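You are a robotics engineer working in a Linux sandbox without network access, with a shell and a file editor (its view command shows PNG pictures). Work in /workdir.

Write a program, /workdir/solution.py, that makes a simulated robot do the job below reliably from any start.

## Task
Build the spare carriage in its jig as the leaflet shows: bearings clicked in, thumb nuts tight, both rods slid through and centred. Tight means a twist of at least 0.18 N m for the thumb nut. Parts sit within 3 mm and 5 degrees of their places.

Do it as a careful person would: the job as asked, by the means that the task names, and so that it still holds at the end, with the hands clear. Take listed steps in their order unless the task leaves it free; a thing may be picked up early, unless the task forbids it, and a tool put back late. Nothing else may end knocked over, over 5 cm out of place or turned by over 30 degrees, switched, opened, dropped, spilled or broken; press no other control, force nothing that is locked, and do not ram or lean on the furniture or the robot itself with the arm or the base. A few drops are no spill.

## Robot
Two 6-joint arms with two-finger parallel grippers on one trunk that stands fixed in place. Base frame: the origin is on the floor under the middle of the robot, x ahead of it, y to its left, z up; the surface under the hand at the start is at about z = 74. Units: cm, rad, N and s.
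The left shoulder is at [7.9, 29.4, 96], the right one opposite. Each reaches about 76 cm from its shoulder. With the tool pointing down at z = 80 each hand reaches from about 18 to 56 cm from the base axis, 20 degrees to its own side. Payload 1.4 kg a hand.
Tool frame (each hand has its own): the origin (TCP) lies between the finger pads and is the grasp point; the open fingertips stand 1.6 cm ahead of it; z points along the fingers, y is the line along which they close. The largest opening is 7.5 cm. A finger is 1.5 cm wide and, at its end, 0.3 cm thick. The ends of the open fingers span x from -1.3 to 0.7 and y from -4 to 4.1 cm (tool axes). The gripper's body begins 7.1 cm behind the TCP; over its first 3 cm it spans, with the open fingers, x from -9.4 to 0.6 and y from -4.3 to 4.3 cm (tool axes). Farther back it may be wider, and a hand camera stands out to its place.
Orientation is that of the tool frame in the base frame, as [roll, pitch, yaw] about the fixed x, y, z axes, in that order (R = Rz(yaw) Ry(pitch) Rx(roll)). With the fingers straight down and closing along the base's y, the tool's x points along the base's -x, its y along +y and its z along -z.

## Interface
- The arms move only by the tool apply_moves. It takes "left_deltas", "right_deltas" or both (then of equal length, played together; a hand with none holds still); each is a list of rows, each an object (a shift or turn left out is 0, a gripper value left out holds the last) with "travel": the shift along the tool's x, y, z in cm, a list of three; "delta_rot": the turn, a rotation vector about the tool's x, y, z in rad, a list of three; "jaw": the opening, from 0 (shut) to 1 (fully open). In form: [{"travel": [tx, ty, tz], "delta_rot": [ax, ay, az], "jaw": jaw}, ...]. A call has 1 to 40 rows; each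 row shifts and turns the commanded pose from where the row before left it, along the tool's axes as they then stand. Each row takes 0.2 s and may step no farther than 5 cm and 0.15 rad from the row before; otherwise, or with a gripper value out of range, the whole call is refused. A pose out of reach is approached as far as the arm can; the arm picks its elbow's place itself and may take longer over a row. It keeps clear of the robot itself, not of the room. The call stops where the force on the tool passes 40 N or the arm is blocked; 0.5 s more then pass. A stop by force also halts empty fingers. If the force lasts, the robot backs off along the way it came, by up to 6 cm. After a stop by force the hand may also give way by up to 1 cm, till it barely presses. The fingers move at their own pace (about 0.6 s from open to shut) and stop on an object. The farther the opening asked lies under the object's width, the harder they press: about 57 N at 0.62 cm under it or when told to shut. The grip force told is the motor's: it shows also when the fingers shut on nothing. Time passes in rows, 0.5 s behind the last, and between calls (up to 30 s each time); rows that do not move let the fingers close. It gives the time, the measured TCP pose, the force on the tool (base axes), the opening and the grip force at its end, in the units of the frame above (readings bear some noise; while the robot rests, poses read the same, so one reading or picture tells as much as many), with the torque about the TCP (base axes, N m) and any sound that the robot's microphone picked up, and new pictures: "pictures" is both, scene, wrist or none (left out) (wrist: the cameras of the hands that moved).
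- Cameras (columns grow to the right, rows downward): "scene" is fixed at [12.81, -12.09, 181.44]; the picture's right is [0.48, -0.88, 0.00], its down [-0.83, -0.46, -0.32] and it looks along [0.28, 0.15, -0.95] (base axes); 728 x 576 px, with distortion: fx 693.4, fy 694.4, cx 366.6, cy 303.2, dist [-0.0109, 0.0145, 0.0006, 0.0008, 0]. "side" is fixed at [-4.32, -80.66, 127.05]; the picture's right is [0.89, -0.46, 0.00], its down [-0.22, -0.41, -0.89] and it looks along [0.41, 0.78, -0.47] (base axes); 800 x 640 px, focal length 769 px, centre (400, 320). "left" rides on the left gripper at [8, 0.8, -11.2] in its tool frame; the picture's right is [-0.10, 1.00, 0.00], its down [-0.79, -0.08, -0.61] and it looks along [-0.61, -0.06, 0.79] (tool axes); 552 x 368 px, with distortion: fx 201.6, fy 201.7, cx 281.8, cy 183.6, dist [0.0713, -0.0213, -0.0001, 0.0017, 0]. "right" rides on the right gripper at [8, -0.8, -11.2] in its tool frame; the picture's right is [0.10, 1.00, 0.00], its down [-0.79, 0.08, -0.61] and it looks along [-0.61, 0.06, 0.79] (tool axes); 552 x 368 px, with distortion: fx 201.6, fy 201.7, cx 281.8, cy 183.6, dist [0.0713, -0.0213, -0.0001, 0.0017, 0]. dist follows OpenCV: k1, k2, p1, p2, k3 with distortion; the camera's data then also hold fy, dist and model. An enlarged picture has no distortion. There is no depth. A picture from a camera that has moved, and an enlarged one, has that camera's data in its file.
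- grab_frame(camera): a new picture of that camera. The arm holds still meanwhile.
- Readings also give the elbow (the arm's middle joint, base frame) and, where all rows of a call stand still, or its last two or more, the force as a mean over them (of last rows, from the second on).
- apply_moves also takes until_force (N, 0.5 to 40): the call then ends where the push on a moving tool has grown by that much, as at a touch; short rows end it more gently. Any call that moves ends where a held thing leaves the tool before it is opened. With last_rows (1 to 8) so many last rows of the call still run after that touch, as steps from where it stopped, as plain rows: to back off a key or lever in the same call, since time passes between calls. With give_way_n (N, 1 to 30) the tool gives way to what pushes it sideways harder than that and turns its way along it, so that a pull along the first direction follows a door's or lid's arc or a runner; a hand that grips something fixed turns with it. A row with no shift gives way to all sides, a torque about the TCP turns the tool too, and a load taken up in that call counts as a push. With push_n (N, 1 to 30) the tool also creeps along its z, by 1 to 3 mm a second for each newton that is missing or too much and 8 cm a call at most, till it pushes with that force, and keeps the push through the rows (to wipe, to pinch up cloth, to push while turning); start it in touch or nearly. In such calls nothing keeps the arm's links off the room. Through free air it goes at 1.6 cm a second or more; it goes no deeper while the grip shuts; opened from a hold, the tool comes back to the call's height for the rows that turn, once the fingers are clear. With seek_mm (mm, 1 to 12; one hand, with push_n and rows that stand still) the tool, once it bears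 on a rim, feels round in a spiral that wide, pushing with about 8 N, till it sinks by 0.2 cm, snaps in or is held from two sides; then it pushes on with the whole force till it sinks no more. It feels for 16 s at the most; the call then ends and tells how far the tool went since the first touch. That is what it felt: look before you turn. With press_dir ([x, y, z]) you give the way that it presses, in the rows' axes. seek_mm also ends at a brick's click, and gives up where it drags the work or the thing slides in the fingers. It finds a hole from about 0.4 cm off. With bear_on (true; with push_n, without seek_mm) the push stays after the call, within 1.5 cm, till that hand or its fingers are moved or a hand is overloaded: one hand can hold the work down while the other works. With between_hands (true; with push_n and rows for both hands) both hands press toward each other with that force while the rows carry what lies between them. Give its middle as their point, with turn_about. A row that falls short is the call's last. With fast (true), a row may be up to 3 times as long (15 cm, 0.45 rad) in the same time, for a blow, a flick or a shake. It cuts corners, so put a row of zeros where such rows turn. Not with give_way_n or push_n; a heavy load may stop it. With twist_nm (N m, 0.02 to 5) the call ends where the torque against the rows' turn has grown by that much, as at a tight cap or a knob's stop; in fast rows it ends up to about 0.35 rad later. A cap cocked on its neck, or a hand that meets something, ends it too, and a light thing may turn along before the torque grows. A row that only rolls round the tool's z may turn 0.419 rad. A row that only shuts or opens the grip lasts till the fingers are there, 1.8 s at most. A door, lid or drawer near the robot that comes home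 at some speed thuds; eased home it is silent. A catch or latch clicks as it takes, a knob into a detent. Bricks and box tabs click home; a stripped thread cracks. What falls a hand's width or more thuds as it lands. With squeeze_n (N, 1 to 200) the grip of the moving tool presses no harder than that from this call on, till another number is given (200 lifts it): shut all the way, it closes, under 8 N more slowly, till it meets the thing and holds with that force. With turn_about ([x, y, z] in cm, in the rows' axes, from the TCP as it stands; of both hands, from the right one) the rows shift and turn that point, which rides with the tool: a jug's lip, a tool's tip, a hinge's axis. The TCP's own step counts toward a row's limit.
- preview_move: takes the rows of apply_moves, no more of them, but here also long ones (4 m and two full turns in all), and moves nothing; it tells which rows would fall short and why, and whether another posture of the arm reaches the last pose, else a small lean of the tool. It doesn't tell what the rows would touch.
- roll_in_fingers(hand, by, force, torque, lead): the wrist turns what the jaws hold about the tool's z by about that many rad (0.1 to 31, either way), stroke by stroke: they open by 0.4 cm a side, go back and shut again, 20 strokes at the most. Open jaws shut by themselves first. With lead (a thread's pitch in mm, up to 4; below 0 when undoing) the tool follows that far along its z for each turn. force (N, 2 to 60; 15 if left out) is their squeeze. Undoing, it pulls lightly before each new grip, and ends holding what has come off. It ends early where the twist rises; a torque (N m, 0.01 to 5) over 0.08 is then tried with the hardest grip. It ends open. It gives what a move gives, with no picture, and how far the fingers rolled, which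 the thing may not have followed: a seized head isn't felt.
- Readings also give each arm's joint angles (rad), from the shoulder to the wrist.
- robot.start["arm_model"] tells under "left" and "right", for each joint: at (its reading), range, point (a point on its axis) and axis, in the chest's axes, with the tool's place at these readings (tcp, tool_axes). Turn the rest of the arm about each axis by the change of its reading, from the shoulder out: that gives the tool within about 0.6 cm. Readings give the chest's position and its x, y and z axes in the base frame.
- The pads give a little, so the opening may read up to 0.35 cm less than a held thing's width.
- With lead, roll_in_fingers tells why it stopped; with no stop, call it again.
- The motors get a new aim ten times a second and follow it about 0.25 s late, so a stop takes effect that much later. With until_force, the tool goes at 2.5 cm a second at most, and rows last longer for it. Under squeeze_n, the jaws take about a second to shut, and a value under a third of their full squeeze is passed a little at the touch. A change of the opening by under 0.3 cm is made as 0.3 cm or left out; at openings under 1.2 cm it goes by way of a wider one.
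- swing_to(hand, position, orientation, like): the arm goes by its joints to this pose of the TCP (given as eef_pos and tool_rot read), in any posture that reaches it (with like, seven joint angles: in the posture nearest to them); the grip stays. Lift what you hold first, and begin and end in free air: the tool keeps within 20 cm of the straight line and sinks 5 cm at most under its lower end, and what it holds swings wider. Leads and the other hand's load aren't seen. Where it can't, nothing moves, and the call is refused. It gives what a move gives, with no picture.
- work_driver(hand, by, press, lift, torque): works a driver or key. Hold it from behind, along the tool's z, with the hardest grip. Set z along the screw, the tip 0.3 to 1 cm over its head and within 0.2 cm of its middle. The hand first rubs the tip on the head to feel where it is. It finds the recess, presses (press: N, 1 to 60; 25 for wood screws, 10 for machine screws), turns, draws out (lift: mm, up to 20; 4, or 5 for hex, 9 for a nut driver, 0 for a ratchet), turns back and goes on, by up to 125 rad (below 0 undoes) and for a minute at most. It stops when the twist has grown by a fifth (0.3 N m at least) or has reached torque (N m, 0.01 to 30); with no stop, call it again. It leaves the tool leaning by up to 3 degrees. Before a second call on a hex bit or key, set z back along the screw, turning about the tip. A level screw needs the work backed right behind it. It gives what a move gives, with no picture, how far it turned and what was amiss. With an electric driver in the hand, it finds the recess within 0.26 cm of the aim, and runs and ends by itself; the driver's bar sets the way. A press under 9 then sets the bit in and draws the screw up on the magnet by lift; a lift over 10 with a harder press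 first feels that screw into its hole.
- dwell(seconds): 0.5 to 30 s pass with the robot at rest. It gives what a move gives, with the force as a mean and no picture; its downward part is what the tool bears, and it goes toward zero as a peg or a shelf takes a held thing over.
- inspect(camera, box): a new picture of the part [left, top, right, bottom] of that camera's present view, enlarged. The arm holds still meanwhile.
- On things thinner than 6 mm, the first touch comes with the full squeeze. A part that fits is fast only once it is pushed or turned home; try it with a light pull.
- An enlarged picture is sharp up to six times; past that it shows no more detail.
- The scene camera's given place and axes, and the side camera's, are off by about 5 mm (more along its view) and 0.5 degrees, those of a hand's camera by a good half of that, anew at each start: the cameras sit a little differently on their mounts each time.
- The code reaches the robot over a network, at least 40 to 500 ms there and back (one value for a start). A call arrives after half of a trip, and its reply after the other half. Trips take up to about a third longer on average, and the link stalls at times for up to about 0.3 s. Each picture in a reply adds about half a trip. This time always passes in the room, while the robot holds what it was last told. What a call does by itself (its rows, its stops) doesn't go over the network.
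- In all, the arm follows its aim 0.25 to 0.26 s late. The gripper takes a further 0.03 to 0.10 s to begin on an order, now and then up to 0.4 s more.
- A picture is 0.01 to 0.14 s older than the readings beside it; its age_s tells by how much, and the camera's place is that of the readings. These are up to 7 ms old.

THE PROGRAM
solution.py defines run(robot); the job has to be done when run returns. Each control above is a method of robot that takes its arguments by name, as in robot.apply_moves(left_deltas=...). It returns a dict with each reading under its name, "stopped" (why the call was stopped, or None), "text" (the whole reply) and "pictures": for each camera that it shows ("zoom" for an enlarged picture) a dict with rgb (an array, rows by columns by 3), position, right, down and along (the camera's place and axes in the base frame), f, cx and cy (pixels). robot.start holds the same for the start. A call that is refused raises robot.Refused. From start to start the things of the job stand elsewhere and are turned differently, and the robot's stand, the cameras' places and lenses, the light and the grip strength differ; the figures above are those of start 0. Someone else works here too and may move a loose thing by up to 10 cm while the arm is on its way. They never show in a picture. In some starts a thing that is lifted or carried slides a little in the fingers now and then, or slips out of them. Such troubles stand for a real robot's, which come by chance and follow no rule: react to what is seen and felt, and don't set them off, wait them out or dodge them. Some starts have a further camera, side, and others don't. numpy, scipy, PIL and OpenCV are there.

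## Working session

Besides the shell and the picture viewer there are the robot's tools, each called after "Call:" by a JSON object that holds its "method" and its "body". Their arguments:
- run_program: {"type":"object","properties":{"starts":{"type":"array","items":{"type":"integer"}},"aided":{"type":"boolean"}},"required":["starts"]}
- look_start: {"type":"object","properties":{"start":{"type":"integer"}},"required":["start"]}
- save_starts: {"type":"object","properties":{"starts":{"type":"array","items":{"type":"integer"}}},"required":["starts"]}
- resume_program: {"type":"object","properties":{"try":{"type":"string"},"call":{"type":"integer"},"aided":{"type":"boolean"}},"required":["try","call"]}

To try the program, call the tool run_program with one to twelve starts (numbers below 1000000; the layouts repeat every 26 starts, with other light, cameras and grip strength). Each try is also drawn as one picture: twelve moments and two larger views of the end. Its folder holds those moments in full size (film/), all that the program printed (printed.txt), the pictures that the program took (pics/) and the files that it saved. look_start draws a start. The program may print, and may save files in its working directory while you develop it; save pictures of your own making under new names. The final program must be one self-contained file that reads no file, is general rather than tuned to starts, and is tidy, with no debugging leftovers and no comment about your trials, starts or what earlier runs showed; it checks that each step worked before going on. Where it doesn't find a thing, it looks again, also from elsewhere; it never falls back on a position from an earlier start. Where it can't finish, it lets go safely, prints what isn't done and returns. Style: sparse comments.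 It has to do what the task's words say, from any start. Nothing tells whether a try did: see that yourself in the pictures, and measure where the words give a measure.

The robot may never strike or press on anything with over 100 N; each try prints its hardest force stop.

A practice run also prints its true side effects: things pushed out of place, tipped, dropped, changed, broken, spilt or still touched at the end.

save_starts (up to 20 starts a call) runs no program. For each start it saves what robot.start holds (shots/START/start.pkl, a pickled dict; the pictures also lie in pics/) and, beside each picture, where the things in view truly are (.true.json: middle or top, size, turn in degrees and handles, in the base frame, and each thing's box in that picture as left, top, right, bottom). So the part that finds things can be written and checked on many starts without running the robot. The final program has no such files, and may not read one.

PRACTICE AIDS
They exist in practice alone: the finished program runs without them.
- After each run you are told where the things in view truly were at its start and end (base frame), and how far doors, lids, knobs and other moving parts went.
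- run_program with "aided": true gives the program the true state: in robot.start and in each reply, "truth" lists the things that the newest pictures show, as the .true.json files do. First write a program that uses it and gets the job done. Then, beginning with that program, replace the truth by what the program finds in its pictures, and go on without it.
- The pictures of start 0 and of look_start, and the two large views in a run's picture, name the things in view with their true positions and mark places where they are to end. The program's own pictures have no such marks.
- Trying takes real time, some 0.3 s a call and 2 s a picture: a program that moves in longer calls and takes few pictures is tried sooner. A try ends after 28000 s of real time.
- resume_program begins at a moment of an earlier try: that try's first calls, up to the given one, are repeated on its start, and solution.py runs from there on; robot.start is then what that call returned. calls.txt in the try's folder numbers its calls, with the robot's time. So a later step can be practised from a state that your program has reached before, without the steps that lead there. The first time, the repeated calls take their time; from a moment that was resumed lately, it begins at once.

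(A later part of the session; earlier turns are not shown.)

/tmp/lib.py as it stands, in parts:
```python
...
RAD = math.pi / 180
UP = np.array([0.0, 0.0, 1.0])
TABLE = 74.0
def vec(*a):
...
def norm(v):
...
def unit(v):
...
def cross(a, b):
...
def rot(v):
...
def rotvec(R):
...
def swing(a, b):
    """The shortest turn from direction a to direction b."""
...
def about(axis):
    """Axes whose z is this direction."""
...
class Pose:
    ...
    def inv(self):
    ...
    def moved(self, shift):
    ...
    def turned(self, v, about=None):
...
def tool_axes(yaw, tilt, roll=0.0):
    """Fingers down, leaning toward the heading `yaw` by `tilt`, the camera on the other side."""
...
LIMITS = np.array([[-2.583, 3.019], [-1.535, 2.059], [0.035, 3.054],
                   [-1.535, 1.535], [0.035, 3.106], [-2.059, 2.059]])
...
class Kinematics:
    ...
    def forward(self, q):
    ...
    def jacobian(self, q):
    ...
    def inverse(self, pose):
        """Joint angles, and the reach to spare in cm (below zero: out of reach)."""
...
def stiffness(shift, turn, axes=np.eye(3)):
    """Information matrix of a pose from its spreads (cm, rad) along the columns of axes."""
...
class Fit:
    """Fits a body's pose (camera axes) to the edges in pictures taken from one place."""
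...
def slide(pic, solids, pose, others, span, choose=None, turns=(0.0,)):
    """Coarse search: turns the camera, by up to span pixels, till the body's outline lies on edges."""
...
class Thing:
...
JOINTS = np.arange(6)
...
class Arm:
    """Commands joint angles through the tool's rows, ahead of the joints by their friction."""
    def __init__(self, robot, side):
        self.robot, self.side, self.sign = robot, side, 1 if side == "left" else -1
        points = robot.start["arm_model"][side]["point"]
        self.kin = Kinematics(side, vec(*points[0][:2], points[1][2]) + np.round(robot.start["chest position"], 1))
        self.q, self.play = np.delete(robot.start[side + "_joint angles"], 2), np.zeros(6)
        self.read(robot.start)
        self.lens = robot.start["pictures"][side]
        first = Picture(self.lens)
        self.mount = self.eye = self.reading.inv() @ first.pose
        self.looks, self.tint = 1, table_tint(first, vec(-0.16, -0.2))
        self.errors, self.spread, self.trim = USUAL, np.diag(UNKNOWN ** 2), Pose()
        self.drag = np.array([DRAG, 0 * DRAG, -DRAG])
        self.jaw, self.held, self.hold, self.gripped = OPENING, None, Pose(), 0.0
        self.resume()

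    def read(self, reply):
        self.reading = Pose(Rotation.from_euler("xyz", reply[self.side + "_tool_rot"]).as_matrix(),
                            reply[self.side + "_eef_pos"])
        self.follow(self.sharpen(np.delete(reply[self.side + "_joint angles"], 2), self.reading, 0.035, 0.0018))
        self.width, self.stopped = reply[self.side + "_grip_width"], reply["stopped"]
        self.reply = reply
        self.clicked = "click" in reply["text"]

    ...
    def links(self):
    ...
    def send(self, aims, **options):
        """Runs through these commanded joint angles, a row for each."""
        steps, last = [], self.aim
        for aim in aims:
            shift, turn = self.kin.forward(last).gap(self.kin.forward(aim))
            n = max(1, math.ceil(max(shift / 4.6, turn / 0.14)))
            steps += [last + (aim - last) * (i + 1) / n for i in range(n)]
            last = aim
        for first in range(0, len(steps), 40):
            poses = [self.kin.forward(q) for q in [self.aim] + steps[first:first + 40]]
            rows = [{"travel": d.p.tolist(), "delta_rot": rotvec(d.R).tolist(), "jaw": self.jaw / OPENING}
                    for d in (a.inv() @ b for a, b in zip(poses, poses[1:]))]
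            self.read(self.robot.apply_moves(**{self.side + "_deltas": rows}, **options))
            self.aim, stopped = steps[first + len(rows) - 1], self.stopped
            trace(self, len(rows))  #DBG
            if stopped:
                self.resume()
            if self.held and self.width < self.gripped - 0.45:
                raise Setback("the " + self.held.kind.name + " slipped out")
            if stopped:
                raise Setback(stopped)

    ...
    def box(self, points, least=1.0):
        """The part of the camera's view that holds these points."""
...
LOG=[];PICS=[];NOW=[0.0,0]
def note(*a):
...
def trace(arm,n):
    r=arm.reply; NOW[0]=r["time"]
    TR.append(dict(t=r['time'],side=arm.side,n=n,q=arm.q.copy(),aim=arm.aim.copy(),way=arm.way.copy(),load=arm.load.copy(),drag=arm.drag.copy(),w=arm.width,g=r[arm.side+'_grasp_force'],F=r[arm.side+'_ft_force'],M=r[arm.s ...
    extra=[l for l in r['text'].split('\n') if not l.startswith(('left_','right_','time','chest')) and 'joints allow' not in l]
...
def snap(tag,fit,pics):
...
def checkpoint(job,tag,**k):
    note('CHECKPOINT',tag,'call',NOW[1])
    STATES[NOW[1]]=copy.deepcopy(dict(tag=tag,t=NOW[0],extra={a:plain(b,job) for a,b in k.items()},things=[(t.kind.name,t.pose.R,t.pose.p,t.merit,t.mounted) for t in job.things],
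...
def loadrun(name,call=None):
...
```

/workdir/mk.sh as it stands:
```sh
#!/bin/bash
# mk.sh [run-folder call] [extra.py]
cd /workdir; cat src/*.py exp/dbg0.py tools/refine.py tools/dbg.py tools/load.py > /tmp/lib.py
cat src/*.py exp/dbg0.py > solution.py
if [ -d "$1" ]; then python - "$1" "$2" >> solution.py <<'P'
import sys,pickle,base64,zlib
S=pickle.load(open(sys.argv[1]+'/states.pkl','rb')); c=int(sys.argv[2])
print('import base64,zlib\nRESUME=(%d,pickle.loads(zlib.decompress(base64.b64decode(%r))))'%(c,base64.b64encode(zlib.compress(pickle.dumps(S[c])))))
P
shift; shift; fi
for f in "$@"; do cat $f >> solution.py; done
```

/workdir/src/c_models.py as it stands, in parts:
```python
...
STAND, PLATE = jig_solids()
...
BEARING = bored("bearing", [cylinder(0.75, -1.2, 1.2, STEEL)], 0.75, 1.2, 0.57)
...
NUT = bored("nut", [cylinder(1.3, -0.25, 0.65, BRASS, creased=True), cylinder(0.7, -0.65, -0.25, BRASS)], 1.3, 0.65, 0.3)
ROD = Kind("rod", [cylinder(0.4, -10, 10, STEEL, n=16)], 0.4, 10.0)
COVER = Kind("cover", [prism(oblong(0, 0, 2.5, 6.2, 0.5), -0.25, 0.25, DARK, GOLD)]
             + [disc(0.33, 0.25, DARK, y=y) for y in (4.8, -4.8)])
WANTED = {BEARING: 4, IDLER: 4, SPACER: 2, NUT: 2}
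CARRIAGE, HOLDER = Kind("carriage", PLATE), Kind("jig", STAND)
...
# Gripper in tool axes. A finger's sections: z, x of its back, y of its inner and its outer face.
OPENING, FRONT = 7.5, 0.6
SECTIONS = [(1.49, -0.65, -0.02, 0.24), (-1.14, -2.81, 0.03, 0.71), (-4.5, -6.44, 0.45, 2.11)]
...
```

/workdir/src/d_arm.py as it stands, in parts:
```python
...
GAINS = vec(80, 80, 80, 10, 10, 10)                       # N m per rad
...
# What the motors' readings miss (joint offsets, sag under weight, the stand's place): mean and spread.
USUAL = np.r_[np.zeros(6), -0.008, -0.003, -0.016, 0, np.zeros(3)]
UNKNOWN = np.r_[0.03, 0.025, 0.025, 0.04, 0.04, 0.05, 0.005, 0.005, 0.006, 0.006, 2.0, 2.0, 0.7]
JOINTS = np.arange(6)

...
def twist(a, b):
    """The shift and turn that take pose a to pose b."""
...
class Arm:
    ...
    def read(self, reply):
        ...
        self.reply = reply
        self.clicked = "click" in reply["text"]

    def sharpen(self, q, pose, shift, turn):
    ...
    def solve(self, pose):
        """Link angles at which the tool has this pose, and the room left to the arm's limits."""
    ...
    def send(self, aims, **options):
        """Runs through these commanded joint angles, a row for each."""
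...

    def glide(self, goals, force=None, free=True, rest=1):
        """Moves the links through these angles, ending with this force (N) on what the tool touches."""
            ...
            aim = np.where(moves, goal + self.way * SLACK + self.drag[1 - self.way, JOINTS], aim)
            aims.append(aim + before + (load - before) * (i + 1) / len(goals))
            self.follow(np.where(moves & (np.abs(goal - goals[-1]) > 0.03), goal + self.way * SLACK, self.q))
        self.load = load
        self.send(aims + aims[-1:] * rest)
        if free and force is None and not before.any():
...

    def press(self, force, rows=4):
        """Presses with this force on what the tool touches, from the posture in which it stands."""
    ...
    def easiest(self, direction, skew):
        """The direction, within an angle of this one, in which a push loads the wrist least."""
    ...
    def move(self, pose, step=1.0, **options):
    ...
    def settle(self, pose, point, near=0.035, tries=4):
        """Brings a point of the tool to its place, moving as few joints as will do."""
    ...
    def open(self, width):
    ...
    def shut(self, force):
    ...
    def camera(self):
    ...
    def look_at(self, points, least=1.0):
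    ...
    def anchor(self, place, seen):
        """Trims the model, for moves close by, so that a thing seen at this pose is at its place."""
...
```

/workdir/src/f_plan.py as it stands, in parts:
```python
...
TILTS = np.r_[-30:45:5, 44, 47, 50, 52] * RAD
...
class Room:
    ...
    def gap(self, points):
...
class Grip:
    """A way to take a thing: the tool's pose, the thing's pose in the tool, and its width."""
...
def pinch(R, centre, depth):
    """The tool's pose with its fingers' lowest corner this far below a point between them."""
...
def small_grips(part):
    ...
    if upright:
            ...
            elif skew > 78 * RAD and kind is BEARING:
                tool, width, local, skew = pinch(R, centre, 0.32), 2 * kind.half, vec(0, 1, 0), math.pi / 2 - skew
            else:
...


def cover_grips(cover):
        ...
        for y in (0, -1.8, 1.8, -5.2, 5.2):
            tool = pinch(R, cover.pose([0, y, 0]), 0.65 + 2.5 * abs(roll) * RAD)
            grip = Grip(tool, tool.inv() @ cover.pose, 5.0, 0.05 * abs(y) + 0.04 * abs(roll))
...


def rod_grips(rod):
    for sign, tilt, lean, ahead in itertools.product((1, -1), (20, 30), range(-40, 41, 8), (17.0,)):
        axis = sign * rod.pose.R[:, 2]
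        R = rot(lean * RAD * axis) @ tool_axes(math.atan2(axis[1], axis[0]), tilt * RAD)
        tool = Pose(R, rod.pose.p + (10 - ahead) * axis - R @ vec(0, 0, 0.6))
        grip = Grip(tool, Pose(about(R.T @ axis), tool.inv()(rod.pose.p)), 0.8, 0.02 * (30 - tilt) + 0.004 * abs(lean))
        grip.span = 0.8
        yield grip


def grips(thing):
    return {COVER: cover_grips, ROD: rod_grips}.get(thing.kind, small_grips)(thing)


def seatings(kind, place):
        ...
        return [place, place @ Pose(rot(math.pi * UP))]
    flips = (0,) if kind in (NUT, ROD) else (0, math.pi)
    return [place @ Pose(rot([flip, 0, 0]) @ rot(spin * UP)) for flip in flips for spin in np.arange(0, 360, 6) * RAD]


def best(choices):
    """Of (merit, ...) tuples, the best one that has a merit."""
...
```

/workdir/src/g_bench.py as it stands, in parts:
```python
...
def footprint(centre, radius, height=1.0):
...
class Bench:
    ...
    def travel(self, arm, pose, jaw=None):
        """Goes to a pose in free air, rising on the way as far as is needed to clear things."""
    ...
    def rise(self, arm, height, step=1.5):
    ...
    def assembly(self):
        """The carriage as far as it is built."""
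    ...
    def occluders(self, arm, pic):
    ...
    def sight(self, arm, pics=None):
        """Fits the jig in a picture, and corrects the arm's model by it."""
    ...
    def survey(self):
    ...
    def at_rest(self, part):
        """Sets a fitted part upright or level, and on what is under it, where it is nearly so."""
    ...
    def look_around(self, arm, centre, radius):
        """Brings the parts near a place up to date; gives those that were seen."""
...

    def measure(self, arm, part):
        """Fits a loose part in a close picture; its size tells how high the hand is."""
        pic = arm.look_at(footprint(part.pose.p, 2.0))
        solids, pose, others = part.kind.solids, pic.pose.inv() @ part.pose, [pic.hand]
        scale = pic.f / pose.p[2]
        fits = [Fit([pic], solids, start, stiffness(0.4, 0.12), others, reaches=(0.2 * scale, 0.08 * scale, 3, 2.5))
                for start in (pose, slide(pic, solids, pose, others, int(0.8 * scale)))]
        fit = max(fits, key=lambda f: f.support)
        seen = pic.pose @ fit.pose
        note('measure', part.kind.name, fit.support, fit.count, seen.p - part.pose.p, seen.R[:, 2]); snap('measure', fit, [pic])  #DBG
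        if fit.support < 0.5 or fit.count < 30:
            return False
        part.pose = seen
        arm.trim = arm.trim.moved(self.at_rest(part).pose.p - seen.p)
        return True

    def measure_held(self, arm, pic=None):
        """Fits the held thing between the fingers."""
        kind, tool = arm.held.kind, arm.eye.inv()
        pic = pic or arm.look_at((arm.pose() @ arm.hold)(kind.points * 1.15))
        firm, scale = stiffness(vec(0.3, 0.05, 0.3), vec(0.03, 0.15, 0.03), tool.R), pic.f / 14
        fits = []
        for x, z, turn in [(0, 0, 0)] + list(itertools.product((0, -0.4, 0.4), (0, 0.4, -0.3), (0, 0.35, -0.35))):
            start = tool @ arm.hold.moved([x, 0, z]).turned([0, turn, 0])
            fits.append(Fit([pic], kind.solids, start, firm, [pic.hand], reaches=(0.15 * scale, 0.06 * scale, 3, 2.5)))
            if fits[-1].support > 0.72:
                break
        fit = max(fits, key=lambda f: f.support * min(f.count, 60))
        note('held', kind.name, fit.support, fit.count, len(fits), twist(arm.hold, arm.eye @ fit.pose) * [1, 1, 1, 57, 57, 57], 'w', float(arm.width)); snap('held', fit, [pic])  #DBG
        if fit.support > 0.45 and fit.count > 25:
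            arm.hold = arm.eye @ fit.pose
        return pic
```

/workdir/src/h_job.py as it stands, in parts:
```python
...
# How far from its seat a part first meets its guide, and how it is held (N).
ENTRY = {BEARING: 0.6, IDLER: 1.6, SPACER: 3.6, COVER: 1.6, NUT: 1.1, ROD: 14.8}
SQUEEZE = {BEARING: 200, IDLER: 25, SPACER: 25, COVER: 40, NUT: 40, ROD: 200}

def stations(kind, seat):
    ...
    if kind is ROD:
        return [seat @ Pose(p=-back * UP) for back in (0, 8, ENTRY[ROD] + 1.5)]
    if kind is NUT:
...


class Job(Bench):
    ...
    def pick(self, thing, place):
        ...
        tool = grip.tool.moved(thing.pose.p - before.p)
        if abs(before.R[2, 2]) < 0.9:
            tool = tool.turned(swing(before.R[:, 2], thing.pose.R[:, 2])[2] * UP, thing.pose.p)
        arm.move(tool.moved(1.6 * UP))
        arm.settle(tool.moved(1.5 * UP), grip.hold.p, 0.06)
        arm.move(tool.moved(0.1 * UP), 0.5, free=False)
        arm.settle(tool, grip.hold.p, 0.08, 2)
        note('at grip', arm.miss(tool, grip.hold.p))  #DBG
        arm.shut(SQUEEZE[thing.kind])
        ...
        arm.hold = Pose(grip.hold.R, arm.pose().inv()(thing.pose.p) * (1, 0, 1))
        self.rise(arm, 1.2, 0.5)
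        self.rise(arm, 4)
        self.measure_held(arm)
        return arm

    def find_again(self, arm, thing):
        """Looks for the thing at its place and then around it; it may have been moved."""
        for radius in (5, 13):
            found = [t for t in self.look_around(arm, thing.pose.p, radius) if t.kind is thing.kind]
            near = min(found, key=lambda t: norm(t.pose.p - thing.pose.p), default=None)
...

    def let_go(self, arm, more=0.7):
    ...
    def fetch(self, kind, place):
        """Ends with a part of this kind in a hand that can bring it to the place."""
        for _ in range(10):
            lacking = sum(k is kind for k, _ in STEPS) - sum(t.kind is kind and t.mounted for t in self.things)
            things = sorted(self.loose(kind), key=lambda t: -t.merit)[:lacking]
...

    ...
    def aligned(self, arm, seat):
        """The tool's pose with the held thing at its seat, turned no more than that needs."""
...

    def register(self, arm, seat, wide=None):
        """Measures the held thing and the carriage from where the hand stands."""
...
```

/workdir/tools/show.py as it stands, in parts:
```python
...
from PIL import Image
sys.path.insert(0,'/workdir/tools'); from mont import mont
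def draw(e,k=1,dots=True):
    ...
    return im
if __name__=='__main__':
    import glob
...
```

View /tmp/o.png

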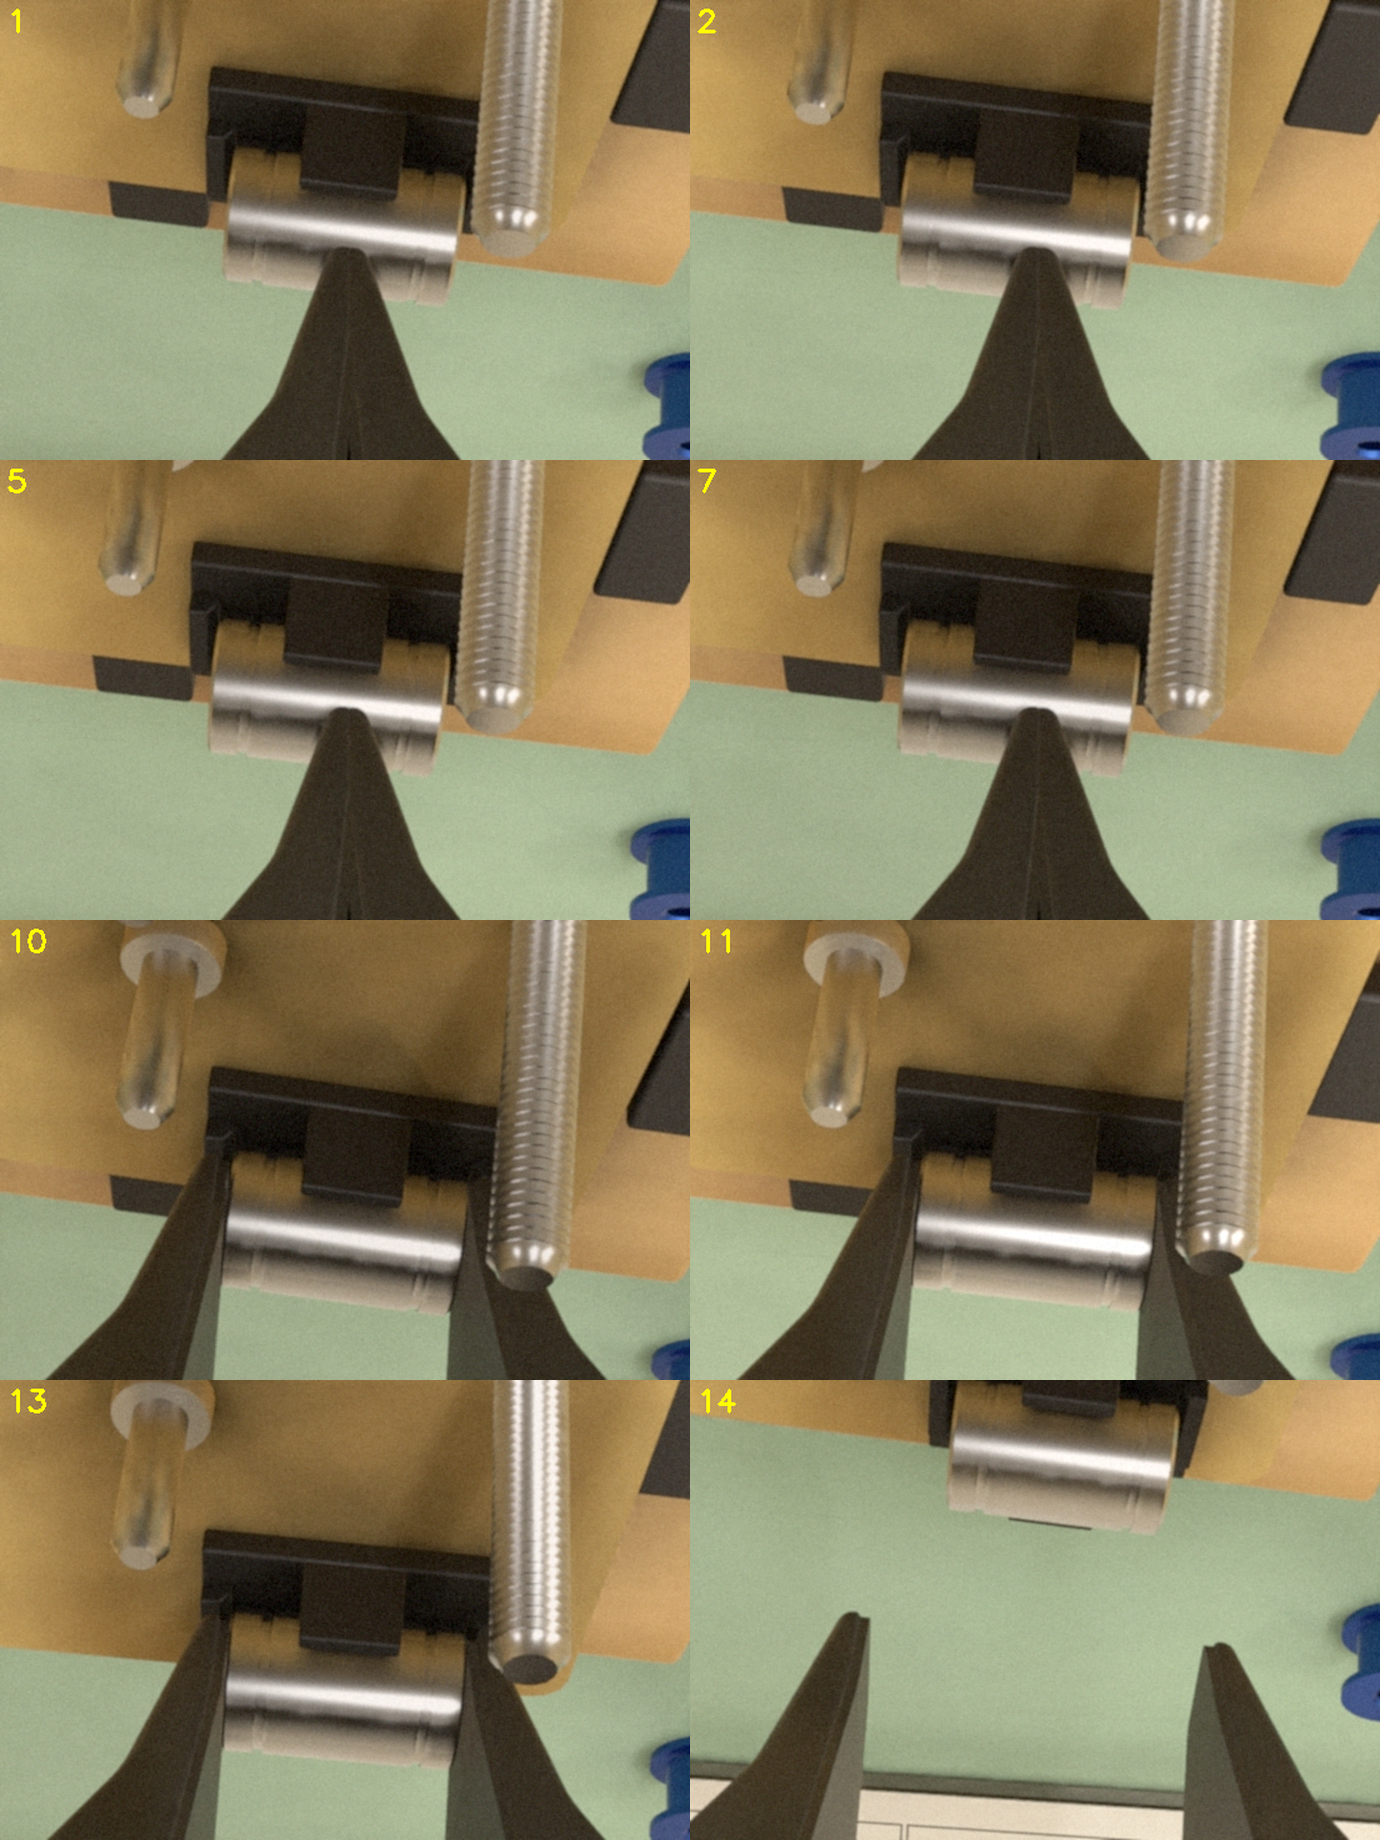

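```bash
cd /workdir && cat > tools/ed.py <<'E'
def sub(f,a,b):
    f='/workdir/src/'+f if '/' not in f else f
    s=open(f).read(); assert s.count(a)==1,(f,s.count(a),a); open(f,'w').write(s.replace(a,b))
def between(f,a,b,new):
    """replace from the start of a up to (not including) b; b=None: to the end"""
    f='/workdir/src/'+f if '/' not in f else f
    s=open(f).read(); assert s.count(a)==1,(f,s.count(a),a); i=s.index(a); j=s.index(b,i+1) if b else len(s)
    open(f,'w').write(s[:i]+new+s[j:])
E
python - <<'E'
import sys; sys.path.insert(0,'/workdir/tools'); from ed import *
sub('d_arm.py','''        self.clicked = "click" in reply["text"]
''','''        self.heard += reply.get("heard") or ""
''')
sub('d_arm.py','''np.zeros(6)
        self.read(robot.start)''','''np.zeros(6)
        self.heard = ""
        self.read(robot.start)''')
between('f_plan.py','def rod_grips','def grips','''def rod_grips(rod):
    for sign, tilt, lean, ahead in itertools.product((1, -1), (25, 30, 35), range(-48, 49, 8), (12.0, 13.5)):
        axis = sign * rod.pose.R[:, 2]
        R = rot(lean * RAD * axis) @ tool_axes(math.atan2(axis[1], axis[0]), tilt * RAD)
        depth = min(0.9, rod.pose.p[2] - TABLE - 0.12)
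        tool = pinch(R, rod.pose.p + (10 - ahead) * axis, depth)
        tool = tool.moved(-R[:, 1] * tool.inv()(rod.pose.p)[1] * -1)
        cost = 0.03 * (35 - tilt) + 0.004 * abs(lean) + 0.1 * (ahead - 12)
        grip = Grip(tool, Pose(about(R.T @ axis), tool.inv()(rod.pose.p)), 0.8, cost)
        grip.span, grip.key = 0.8, (tilt, ahead)
        yield grip


''')
sub('f_plan.py','''        tool = tool.moved(-R[:, 1] * tool.inv()(rod.pose.p)[1] * -1)
''','''        tool = tool.moved(R[:, 1] * tool.inv()(rod.pose.p)[1])
''')
sub('f_plan.py','flips = (0,) if kind in (NUT, ROD) else','flips = (0,) if kind is NUT else')
sub('f_plan.py','''            tool = pinch(R, cover.pose([0, y, 0]), 0.65 + 2.5 * abs(roll) * RAD)''','''            depth = min(0.65 + 2.5 * abs(roll) * RAD, cover.pose.p[2] - TABLE - 0.12 - 2.9 * abs(roll) * RAD)
            tool = pinch(R, cover.pose([0, y, 0]), depth)''')
sub('f_plan.py','pinch(R, centre, 0.32), 2 * kind.half','pinch(R, centre, 0.25), 2 * kind.half')

between('g_bench.py','    def measure(self, arm, part):',None,'''    def measure(self, arm, part):
        """Fits a loose thing in a close picture; its size tells how high the hand is."""
        kind, small = part.kind, part.kind in WANTED
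        pic = arm.look_at(footprint(part.pose.p, 2.0) if small else part.pose(1.15 * kind.points))
        pose, others = pic.pose.inv() @ part.pose, [pic.hand]
        scale = pic.f / norm(pose.p)
        firm = stiffness(0.4, 0.12) if small else stiffness(vec(0.6, 0.6, 0.2), vec(0.01, 0.01, 0.05), pic.pose.R.T)
        reaches = (max(0.2 * scale, 6), max(0.08 * scale, 4), 3, 2.5)
        starts = pose, slide(pic, kind.solids, pose, others, int((0.8 if small else 1.2) * scale))
        fit = max((Fit([pic], kind.solids, start, firm, others, reaches) for start in starts), key=lambda f: f.support)
        seen = pic.pose @ fit.pose
        note('measure', kind.name, fit.support, fit.count, seen.p - part.pose.p, seen.R[:, 2]); snap('measure', fit, [pic])  #DBG
        if fit.support < 0.5 or fit.count < 30:
            return False
        if small:
            part.pose = seen
            self.at_rest(part)
        else:
            part.pose = Pose(rot(rotvec(seen.R @ part.pose.R.T)[2] * UP) @ part.pose.R, vec(*seen.p[:2], part.pose.p[2]))
        arm.trim = arm.trim.moved(part.pose.p - seen.p)
        return True

    def measure_held(self, arm, pics=None):
        """Fits the held thing between the fingers."""
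        kind, tool = arm.held.kind, arm.eye.inv()
        pics = pics or [arm.look_at((arm.pose() @ arm.hold)(kind.points * 1.15))]
        pitch = 0.15 if kind in WANTED else 0.04
        firm, scale = stiffness(vec(0.2, 0.05, 0.2), vec(0.03, pitch, 0.03), tool.R), pics[0].f / 14
        reaches, fits = (max(0.15 * scale, 6), max(0.06 * scale, 4), 3, 2.5), []
        turns = (0,) if kind is BEARING and abs(arm.hold.R[1, 2]) > 0.9 else (0, 2 * pitch, -2 * pitch)
        for turn, x, z in itertools.product(turns, (0, -0.35, 0.35), (0, 0.35, -0.3)):
            start = tool @ arm.hold.moved([x, 0, z]).turned([0, turn, 0])
            fits.append(Fit(pics, kind.solids, start, firm, [pics[0].hand], reaches))
            if fits[0].support > 0.6 or fits[-1].support > 0.8:
                break
        fit = max(fits, key=lambda f: f.support * min(f.count, 60) + 5 * (f is fits[0]))
        note('held', kind.name, fit.support, fit.count, len(fits), twist(arm.hold, arm.eye @ fit.pose) * [1, 1, 1, 57, 57, 57], 'w', float(arm.width)); snap('held', fit, pics)  #DBG
        if fit.support > 0.45 and fit.count > 25:
            arm.hold = arm.eye @ fit.pose
''')
sub('h_job.py','NUT: 1.1, ROD: 14.8}','NUT: 1.1, ROD: 14.8}\nROD_SHORT = 6.2      # a rod is let go so far before its seat, and taken anew farther back')
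sub('h_job.py','for back in (0, 8, ENTRY[ROD] + 1.5)]','for back in (ROD_SHORT, 11, ENTRY[ROD] + 1.5)]')
sub('h_job.py','''        for radius in (5, 13):
            found = [t''','''        if thing.kind not in WANTED:
            self.look_around(arm, thing.pose.p, 7)
            return thing if self.measure(arm, thing) else None
        for radius in (5, 13):
            found = [t''')
sub('h_job.py','''        if abs(before.R[2, 2]) < 0.9:
            tool = tool.turned(swing(before.R[:, 2], thing.pose.R[:, 2])[2] * UP, thing.pose.p)
''','''        long = 1 if thing.kind is COVER else 2
        if abs(before.R[2, long]) < 0.9:
            tool = tool.turned(swing(before.R[:, long], thing.pose.R[:, long])[2] * UP, thing.pose.p)
''')
sub('h_job.py','''        arm.settle(tool.moved(1.5 * UP), grip.hold.p, 0.06)
        arm.move(tool.moved(0.1 * UP), 0.5, free=False)
        arm.settle(tool, grip.hold.p, 0.08, 2)
''','''        arm.settle(tool.moved(1.5 * UP), TIP, 0.12, 3)
        arm.move(tool, 0.5, free=False)
        arm.settle(tool, TIP, 0.15, 2)
''')
sub('h_job.py','''        self.rise(arm, 1.2, 0.5)
        self.rise(arm, 4)
''','''        self.rise(arm, 4.5, 1.0)
''')
sub('c_models.py','OPENING, FRONT = 7.5, 0.6','OPENING, FRONT, TIP = 7.5, 0.6, vec(0, 0, 1.2)')
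between('h_job.py','    def register(self',None,'''    def register(self, arm, seat, near):
        """Measures the held thing and the carriage from where the hand stands; near: the points that matter."""
        close, wide = arm.look_at(near), arm.look_at(self.jig(footprint(0 * UP, 7.5)))
        if arm.held.kind is ROD:
            self.measure_held(arm, [close, arm.look_at((arm.pose() @ arm.hold)(ROD.points))])
        else:
            self.measure_held(arm, [close])
        pose = arm.camera().inv() @ self.jig
        fit = Fit([wide, close], self.assembly(), pose, stiffness(0.25, 0.006), self.occluders(arm, close) + [(STAND, pose)],
                  reaches=(9, 5, 2.5))
        note('register', fit.support, fit.count, (arm.camera() @ fit.pose)(self.jig.inv()(seat.p)) - seat.p, twist(self.jig, arm.camera() @ fit.pose)[3:] * 57); snap('reg', fit, [wide, close])  #DBG
        if fit.support > 0.55:
            arm.anchor(self.jig, fit.pose)
        return fit.support > 0.55

    def line_up(self, arm, seat):
        """Brings the held thing just above its guide; gives the tool's pose with the thing seated."""
        kind = arm.held.kind
        entry = ENTRY[kind]
        self.travel(arm, seat.moved((3.5 + max(entry, 1.6)) * UP) @ arm.hold.inv())
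        self.sight(arm)
        tool = self.aligned(arm, seat)
        arm.move(tool.moved((entry + 0.9) * UP), 1.0)
        for _ in range(3):
            held = arm.pose() @ arm.hold
            self.register(arm, seat, np.vstack([held(kind.points * 1.15), footprint(seat.p + (entry - 1) * UP, 1.2, 0.6)]))
            tool = self.aligned(arm, seat)
            miss = arm.miss(tool.moved((entry + 0.9) * UP), arm.hold.p)
            note('line up', miss)  #DBG
            arm.move(tool.moved((entry + 0.5) * UP), 0.5)
            if norm(miss[:2]) < 0.35:
                return tool
        return tool

    def foot(self, arm):
        """The held thing's lowest middle point, in the tool's axes."""
        kind = arm.held.kind
        return arm.hold.p - arm.pose().R[2] * (kind.radius if kind is BEARING else kind.half)

    def height(self, arm, tool):
        return -arm.miss(tool, self.foot(arm))[2]

    def lay_in(self, arm, seat):
        tool = self.line_up(arm, seat)
        arm.settle(tool.moved(0.9 * UP), arm.hold.p, 0.1, 3)
        arm.move(tool.moved(0.05 * UP), 0.3, free=False)
        note('on clip', arm.miss(tool, arm.hold.p))  #DBG

    def click(self, thing, arm):
        """Presses a bearing home with the shut fingertips, till it snaps."""
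        room, seat, point = self.room(thing), thing.pose, vec(0.3, 0, 2.27)
        choices = []
        for other, yaw, tilt in itertools.product(self.arms, (0, -15, 15, -30, 30), TILTS[TILTS > 0]):
            R = self.jig.R @ tool_axes(yaw * RAD, tilt)
            tool = Pose(R, seat.p - R @ point)
            ease = room.ease(other, tool, (0.0,))
            if ease is not None:
                far = norm(seat.p - other.kin.base)
                choices.append((ease - 0.5 * tilt - 0.01 * abs(yaw) - 0.5 * (other is not arm) - 0.2 * max(0, far - 54), other, tool))
        _, other, tool = best(choices)
        note('click', other.side, math.degrees(math.acos(-tool.R[2, 2])), float(norm(seat.p - other.kin.base)))  #DBG
        self.travel(other, tool.moved(3.5 * UP), 0.0)
        self.sight(other)
        other.move(tool.moved(0.8 * UP))
        other.settle(tool.moved(0.7 * UP), point, 0.1, 3)
        other.move(tool.moved(0.1 * UP), 0.3, free=False)
        other.heard = ""
        try:
            for force in (6, 14, 16, 18, 20, 22, 24, 26, 28):
                other.press(force * other.easiest(-UP, 12 * RAD), 3)
                note('press', force, other.heard, other.miss(tool, point), other.reply[other.side + '_ft_force'], np.round(other.aim - other.q, 3).tolist())  #DBG
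                if "snap" in other.heard:
                    break
        except Setback:
            pass
        other.press(0 * UP, 3)
        self.rise(other, 4)
        return "snap" in other.heard

    def slip_on(self, arm, seat):
        """Lowers a bored thing over its pin or studs; where it stands on their tips, tries a little aside."""
        tool, entry = self.line_up(arm, seat), ENTRY[arm.held.kind]
        foot, depth = self.foot(arm), min(0.8, entry - 0.3)
        out = unit(arm.camera().R[:, 2] * (1, 1, 0))
        for ahead, aside in ((0, 0), (0, 0), (0.13, 0), (-0.13, 0), (0, 0.12), (0, -0.12), (0.26, 0), (-0.26, 0)):
            aim = tool.moved(ahead * out + aside * cross(UP, out))
            arm.settle(aim.moved((entry + 0.3) * UP), foot, 0.05)
            note('lined', arm.miss(aim.moved((entry + 0.3) * UP), foot))  #DBG
            arm.move(aim.moved((entry - depth) * UP), 0.25, free=False)
            note('entering', (ahead, aside), arm.miss(aim.moved((entry - depth) * UP), foot))  #DBG
            if self.height(arm, tool) < entry - 0.45:
                arm.move(Pose(arm.pose().R, vec(*arm.pose().p[:2], tool.p[2] + 0.2)), 0.5, free=False)
                note('down', arm.miss(tool, foot))  #DBG
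                return True
            self.register(arm, seat, (arm.pose() @ arm.hold)(arm.held.kind.points * 1.3))  #DBG
            note('  stands', arm.miss(self.aligned(arm, seat).moved(entry * UP), self.foot(arm)))  #DBG
            arm.move(aim.moved((entry + 0.9) * UP), 0.5, free=False)
            arm.move(aim.moved((entry + 0.4) * UP), 0.5)
        return False

    def seated(self, arm, thing, seat):
        """Looks whether a thing that was let go sits at its seat."""
        pic = arm.look_at(seat(thing.kind.points * 1.3))
        pose = pic.pose.inv() @ seat
        others = [pic.hand, (self.assembly(), pic.pose.inv() @ self.jig)]
        scale = pic.f / pose.p[2]
        fit = Fit([pic], thing.kind.solids, pose, stiffness(vec(0.1, 0.1, 0.3), 0.05, pic.pose.R.T), others,
                  reaches=(0.25 * scale, 0.1 * scale, 3, 2.5))
        note('seated', fit.support, fit.count, twist(seat, pic.pose @ fit.pose) * [1, 1, 1, 57, 57, 57]); snap('seated', fit, [pic])  #DBG
        return True

    def turning(self, room, arm, centres):
        """The tilt and the range of headings that give the longest clockwise stroke on a nut."""
        out = centres[0] - arm.kin.base
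        headings, choices = math.atan2(out[1], out[0]) + np.arange(100, -101, -10) * RAD, []
        for tilt in np.arange(0, 46, 5) * RAD:
            free = [all(room.ease(arm, nut_grip(c, heading, tilt), (3.6,), 0.25) is not None
                        and arm.solve(nut_grip(c, heading, tilt))[1] > 0.4 for c in centres) for heading in headings]
            runs, n = ndimage.label(free)
            for k in range(n):
                span = headings[runs == k + 1]
                choices.append((span[0] - span[-1] - 1.5 * tilt, arm, tilt, span[0], span[-1]))
        return best(choices)

    def turn(self, arm, centre, angle, **options):
        """Turns the gripped nut about its stud, bearing down on it all the while."""
        start, n = arm.pose(), math.ceil(abs(angle) / 0.1) + 2
        goals = [arm.solve(start.turned(angle * s * s * (3 - 2 * s) * UP, centre))[0] for s in np.arange(1, n + 1) / n]
        try:
            arm.glide(goals, -3.0 * UP, push=True, **options)
        except Setback:
            pass
        done = twist(start, arm.pose())
        note('turn', float(angle), 'did', done[3:], 'at', arm.pose()(start.inv()(centre)) - centre, np.round(arm.aim - arm.q - arm.load, 3).tolist(), arm.reply[arm.side + '_moment'], float(arm.width))  #DBG

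    def nut_height(self, arm, nut):
        pic = arm.look_at(footprint(nut.pose.p - 0.3 * UP, 2.2, 1.3))
        pose, scale = pic.pose.inv() @ nut.pose, pic.f / norm(nut.pose.p - pic.pose.p)
        fit = Fit([pic], NUT.solids, pose, stiffness(vec(0.1, 0.1, 0.3), 0.03, pic.pose.R.T), [pic.hand],
                  reaches=(0.25 * scale, 0.1 * scale, 3, 2.5))
        seen = pic.pose @ fit.pose
        note('nut', fit.support, fit.count, self.jig.inv()(seen.p), seen.R[:, 2]); snap('nut', fit, [pic])  #DBG
        return seen

    def screw_on(self, arm, seat):
        tool, entry = self.line_up(arm, seat), ENTRY[NUT]
        foot = self.foot(arm)
        arm.settle(tool.moved((entry + 0.3) * UP), foot, 0.05)
        arm.move(tool.moved((entry - 0.3) * UP), 0.25, free=False)
        note('on stud', arm.miss(tool.moved(entry * UP), foot))  #DBG
        self.register(arm, seat, (arm.pose() @ arm.hold)(NUT.points * 1.3))  #DBG
        note('  stands', arm.miss(self.aligned(arm, seat).moved(entry * UP), self.foot(arm)))  #DBG
        self.turn(arm, seat.p, -0.9)
        self.register(arm, seat, (arm.pose() @ arm.hold)(NUT.points * 1.3))  #DBG
        note('  stands', arm.miss(self.aligned(arm, seat).moved(entry * UP), self.foot(arm)))  #DBG
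        arm.press(0 * UP, 2)
        nut = self.let_go(arm, 0.8)
        nut.pose = Pose(seat.R, vec(*seat.p[:2], nut.pose.p[2]))
        self.rise(arm, 3)
        checkpoint(self, 'nut on', arm=arm.side, seat=seat, nut=nut)  #DBG
        self.run_down(arm, nut, seat)
        return nut

    def run_down(self, arm, nut, seat, strokes=6):
        room = self.room(nut, *[t for t in self.things if t.kind is CARRIAGE])
        plans = [self.turning(room, a, [seat.p, nut.pose.p]) for a in self.arms]
        _, arm, tilt, first, last = best([(p[0] + 0.4 * (p[1] is arm), *p[1:]) for p in plans if p])
        note('strokes', arm.side, math.degrees(tilt), math.degrees(first), math.degrees(last))  #DBG
        self.travel(arm, nut_grip(nut.pose.p, first, tilt).moved(4 * UP), 3.8)
        self.sight(arm)
        arm.move(nut_grip(nut.pose.p, first, tilt).moved(1.5 * UP))
        for _ in range(strokes):
            seen = self.nut_height(arm, nut)
            nut.pose = Pose(seat.R, vec(*seat.p[:2], seen.p[2]))
            tool = nut_grip(nut.pose.p, first, tilt)
            arm.settle(tool, TIP, 0.15, 2) if arm.pose().gap(tool)[0] < 0.6 else arm.move(tool, 0.5)
            note('regrip', arm.miss(tool, TIP))  #DBG
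            arm.shut(25)
            self.turn(arm, nut.pose.p, last - first, twist_nm=0.3)
            arm.press(0 * UP, 2)
            arm.open(3.8)
            arm.glide([arm.solve(nut_grip(nut.pose.p, last + (first - last) * s * s * (3 - 2 * s), tilt))[0]
                       for s in np.linspace(0, 1, math.ceil((first - last) / 0.1) + 2)])
        self.nut_height(arm, nut)

    def thread(self, arm, seat):
        """Slides the held rod through the first bearing and into the second."""
        axis = seat.R[:, 2]
        mouth, at = seat.p - 4.8 * axis, lambda depth: self.aligned(arm, seat).moved((depth - ENTRY[ROD]) * axis)
        self.travel(arm, seat.moved(-(ENTRY[ROD] + 3) * axis + 5 * UP) @ arm.hold.inv())
        self.sight(arm)
        arm.move(at(-3), 1.0)
        arm.move(at(-1.2), 0.6)
        for _ in range(2):
            self.register(arm, seat, footprint(mouth - 0.5 * axis, 1.6))
            tip = arm.hold([0, 0, 10])
            note('line up', arm.miss(at(-1.2), tip), twist(arm.pose(), at(-1.2))[3:] * 57)  #DBG
            arm.settle(at(-0.7), tip, 0.05)
        side = cross(axis, UP)
        for up, aside in ((0, 0), (0, 0), (0.12, 0), (-0.12, 0), (0, 0.12), (0, -0.12), (0.24, 0), (-0.24, 0)):
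            shift = up * UP + aside * side
            arm.settle(at(-0.5).moved(shift), tip, 0.05)
            note('lined', arm.miss(at(-0.5).moved(shift), tip))  #DBG
            arm.move(at(1.3).moved(shift), 0.3, free=False)
            note('entering', (up, aside), arm.miss(at(1.3), tip))  #DBG
            arm.look_at(footprint(mouth, 1.6))  #DBG
            if arm.miss(at(1.3), tip) @ axis < 0.6:
                break
            arm.move(at(-1.2), 0.5, free=False)
            arm.move(at(-0.6), 0.5)
        else:
            return False
        for depth in (4, 6.5, ENTRY[ROD] - ROD_SHORT):
            arm.move(at(depth), 0.5, free=False)
            note('sliding', depth, arm.miss(at(depth), tip), np.round(arm.aim - arm.q, 3).tolist())  #DBG
        return True

    def mount(self, kind, place):
        arm, seat = self.fetch(kind, place)
        checkpoint(self, 'held', arm=arm.side, seat=seat)  #DBG
        self.fit_in(arm, seat)

    def fit_in(self, arm, seat):
        thing, kind = arm.held, arm.held.kind
        if kind is NUT:
            self.screw_on(arm, seat)
        else:
            {BEARING: self.lay_in, ROD: self.thread}.get(kind, self.slip_on)(arm, seat)
            self.let_go(arm)
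        self.rise(arm, 4, 1.0)
        self.seated(arm, thing, seat if kind is not ROD else thing.pose)
        thing.pose, thing.mounted = seat if kind is not ROD else thing.pose, True
        if kind is BEARING:
            self.click(thing, arm)

    def build(self):
        if not self.jig:
            self.survey()
        for kind, pose in STEPS:
            place = self.jig @ pose
            if not any(t.mounted and t.kind is kind and norm(t.pose.p - place.p) < (7 if kind is ROD else 1) for t in self.things):
                checkpoint(self, kind.name)  #DBG
                self.mount(kind, place)
        checkpoint(self, 'end')  #DBG
''')
sub('f_plan.py','def grips(thing):','''def nut_grip(centre, heading, tilt):
    return pinch(tool_axes(heading, tilt), centre, 0.2)


def grips(thing):''')
sub('d_arm.py','def glide(self, goals, force=None, free=True, rest=1):','def glide(self, goals, force=None, free=True, rest=1, push=False, **options):')
sub('d_arm.py','''            aims.append(aim + before + (load - before) * (i + 1) / len(goals))
''','''            if push:
                load = self.kin.jacobian(goal)[:3].T @ force / 100 / GAINS
            aims.append(aim + before + (load - before) * min(1, (i + 1) / (2 if push else len(goals))))
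''')
sub('d_arm.py','self.send(aims + aims[-1:] * rest)','self.send(aims + aims[-1:] * rest, **options)')
sub('h_job.py','''            lacking = sum(k is kind for k, _ in STEPS)''','''            lacking = {**WANTED, COVER: 1, ROD: 2}[kind]''')
E
cat > exp/x1.py <<'E'
def main(job,extra):
    global STEPS
    note(os.getcwd(),os.listdir('.'))
    job.survey()
    k=SETS[(round(job.left.robot.start['left_eef_pos'][0],1),round(job.left.robot.start['left_eef_pos'][1],1))]
    STEPS=[STEPS[i] for i in k]
    job.build()
E
./mk.sh; cat tools/planall.py
```

```text
exec(open('/tmp/lib.py').read())
import sys; sys.path.insert(0,'tools'); exec(open('tools/ev.py').read())
def fake(n):
    jig,pics=load10(n); pics=[p for p in pics if p.tag in('near','far','jig')]
    job=Job.__new__(Job); job.arms=job.right,job.left=Arm.__new__(Arm),Arm.__new__(Arm)
    for a,s,sg in zip(job.arms,('right','left'),(-1,1)):
        a.side,a.sign,a.kin,a.errors,a.trim,a.held=s,sg,Kinematics(s,vec(6,30*sg,96)),USUAL,Pose(),None
    job.things=[Thing(PLATFORM, Pose(p=TABLE * UP)),Thing(HOLDER,jig),Thing(CARRIAGE,jig)]; job.jig=jig
    job.find_fixtures(pics); job.list_parts([p for p in pics if p.side=='left']); return job
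for n in map(int,sys.argv[1:]):
    job=fake(n); print(n,job.jig.p)
    for kind,pose in STEPS:
        place=job.jig@pose; ts=sorted(job.loose(kind),key=lambda t:norm(t.pose.p-place.p))
        if not ts: continue
        t0=time.time(); r=job.choose(ts[0],place,job.arms); 
        print(' ',kind.name,ts[0].pose.p,'%.1fs'%(time.time()-t0),r and ('%.2f'%r[0],r[1].side,r[3],r[2].tool.R[:,2],tuple(map(int,r[2].key))))
        ts[0].pose,ts[0].mounted=place,True
```

Call:
{"method": "save_starts", "body": {"starts": [1092,1093,1094,1095,1096,1098,1099,1100,1105,1107,1109,1116]}}

```text
shots/1092: start.pkl, pics/000_scene.true.json, pics/000_right.true.json, pics/000_left.true.json, pics/000_side.true.json
shots/1093: start.pkl, pics/000_scene.true.json, pics/000_right.true.json, pics/000_left.true.json, pics/000_side.true.json
shots/1094: start.pkl, pics/000_scene.true.json, pics/000_right.true.json, pics/000_left.true.json, pics/000_side.true.json
shots/1095: start.pkl, pics/000_scene.true.json, pics/000_right.true.json, pics/000_left.true.json, pics/000_side.true.json
shots/1096: start.pkl, pics/000_scene.true.json, pics/000_right.true.json, pics/000_left.true.json, pics/000_side.true.json
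shots/1098: start.pkl, pics/000_scene.true.json, pics/000_right.true.json, pics/000_left.true.json, pics/000_side.true.json
shots/1099: start.pkl, pics/000_scene.true.json, pics/000_right.true.json, pics/000_left.true.json, pics/000_side.true.json
shots/1100: start.pkl, pics/000_scene.true.json, pics/000_right.true.json, pics/000_left.true.json, pics/000_side.true.json
shots/1105: start.pkl, pics/000_scene.true.json, pics/000_right.true.json, pics/000_left.true.json, pics/000_side.true.json
shots/1107: start.pkl, pics/000_scene.true.json, pics/000_right.true.json, pics/000_left.true.json, pics/000_side.true.json
shots/1109: start.pkl, pics/000_scene.true.json, pics/000_right.true.json, pics/000_left.true.json, pics/000_side.true.json
shots/1116: start.pkl, pics/000_scene.true.json, pics/000_right.true.json, pics/000_left.true.json, pics/000_side.true.json
```

```bash
cd /workdir && cat > tools/mock.py <<'E'
"""mock.py RUN [call] [steps]: runs the job's logic from a saved state on an ideal robot, without vision"""
exec(open('/tmp/lib.py').read())
import sys,inspect as _i
class Fake:
    def __init__(s,job): s.job=job; s.t=0; s.q={a.side:a.aim.copy() for a in job.arms}; s.w={a.side:a.width for a in job.arms}; s.calls=0; s.pics=0; s.stop={a.side:0 for a in job.arms}
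    Refused=Exception
    def reply(s,**k):
        r=dict(stopped=None,text='',time=s.t,**k); s.calls+=1; NOW[1]+=1; s.t+=1
        for a in s.job.arms:
            q=s.q[a.side]-a.load-a.drag[1-a.way,JOINTS]; T=a.kin.forward(q)
            r.update({a.side+'_eef_pos':T.p,a.side+'_tool_rot':Rotation.from_matrix(T.R).as_euler('xyz'),a.side+'_joint angles':np.insert(q,2,0),a.side+'_grip_width':s.w[a.side],a.side+'_grasp_force':0,a.side+'_ft_force':[0,0,0],a.side+'_moment':[0,0,0]})
            if norm(a.load)>.15: r['heard']='snap'
        return r
    def apply_moves(s,**k):
        for a in s.job.arms:
            rows=k.get(a.side+'_deltas')
            if rows:
                assert len(rows)<=40; T=a.kin.forward(s.q[a.side])
                for r in rows:
                    assert norm(r['travel'])<=5 and norm(r['delta_rot'])<=.15; T=T@Pose(rot(r['delta_rot']),r['travel']); s.t+=.2
                    q,reach=a.kin.inverse(T)
                    if reach<0 or (q<LIMITS[:,0]).any() or (q>LIMITS[:,1]).any(): note('!! OUT OF RANGE',q,reach)
                s.q[a.side]=q; s.w[a.side]=max(rows[-1]['jaw']*7.5,s.stop[a.side]); s.stop[a.side]*=rows[-1]['jaw']==0
        return s.reply()
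    def swing_to(s,**k): return s.reply()
class FakePic(Picture):
    def __init__(s,arm,box):
        s.w,s.h=552,372; s.f=arm.lens['f']*552/(box[2]-box[0]); s.c=vec(276,186); s.pose=arm.camera(); s.hand=([],Pose()); s.n=0; s.links=arm.links()
def look(arm,box): arm.robot.pics+=1; NOW[1]+=1; return FakePic(arm,box)
Arm.look=look
class Fit:
    def __init__(s,pics,solids,pose,firm,*a,**k): s.pose,s.support,s.count,s.information,s.outlines=pose,.9,500,firm,[]
slide=lambda pic,solids,pose,*a,**k:pose
snap=lambda *a:None
checkpoint=lambda job,tag,**k:note('CHECKPOINT',tag)
class PartFinder:
    def __init__(s,pic,things,*a): s.things=things
    def shows(s,p): return False
    def parts(s):
        out=[Thing(t.kind,t.pose,t.merit) for t in s.things if t.kind in WANTED and not t.mounted]
        for t in out: t.info=[0]; t.fit=None
        return out
_shut=Arm.shut
def shut(arm,force):
    f=_i.stack()[1].frame.f_locals; arm.robot.stop[arm.side]=f['grip'].width-.05 if 'grip' in f else 2.55; _shut(arm,force)
Arm.shut=shut
if __name__=='__main__':
    job,pics,L=loadrun(sys.argv[1],int(sys.argv[2]) if len(sys.argv)>2 else None)
    if len(sys.argv)>3: STEPS=[STEPS[i] for i in eval(sys.argv[3])]
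    robot=Fake(job)
    for a in job.arms: a.robot=robot; a.heard=''
    t0=time.time()
    try: job.build()
    except Exception:
        import traceback; note(traceback.format_exc())
    open('/tmp/mock.txt','w').write('\n'.join(LOG)); print('\n'.join(l[:200] for l in LOG if any(k in l for k in('!!','plan','Traceback','stage','strokes','click','CHECKPOINT end')))); print(LOG[-1]); print('calls',robot.calls,'pics',robot.pics,'t',robot.t,'cpu',time.time()-t0)
E
./mk.sh; python tools/mock.py 011_start1074 46
```

```text
     0 c0 plan bearing [63.69 23.21 74.65] left direct True merit 2.21 z [ 0.31 -0.48 -0.82] y [0.84 0.54 0.  ] (np.int64(0), np.int64(12), np.int64(0), np.int64(1), np.int64(0), np.int64(5))
    28 c20 click left 20.00 56.23
    45 c30 plan bearing [31.77  8.1  74.81] right direct True merit 2.12 z [ 0.13  0.22 -0.97] y [-0.85  0.52  0.  ] (np.int64(0), np.int64(12), np.int64(0), np.int64(1), np.int64(0), np.int64(5))
    83 c51 click right 15.00 57.47
   100 c61 plan bearing [24.68 16.55 74.65] left direct True merit 2.60 z [-0.26  0.03 -0.97] y [0.1  0.99 0.  ] (np.int64(0), np.int64(12), np.int64(0), np.int64(-1), np.int64(0), np.int64(5))
   121 c72 Traceback (most recent call last):
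  File "/workdir/tools/mock.py", line 53, in <module>
    try: job.build()
         ~~~~~~~~~^^
  File "<string>", line 2012, in build
  File "<string>", 
   121 c72 Traceback (most recent call last):
  File "/workdir/tools/mock.py", line 53, in <module>
    try: job.build()
         ~~~~~~~~~^^
  File "<string>", line 2012, in build
  File "<string>", line 1988, in mount
  File "<string>", line 1749, in fetch
  File "<string>", line 1573, in placing
  File "<string>", line 1174, in ease
ValueError: math domain error

calls 53 pics 19 t 122.00000000000068 cpu 3.6028892993927
```

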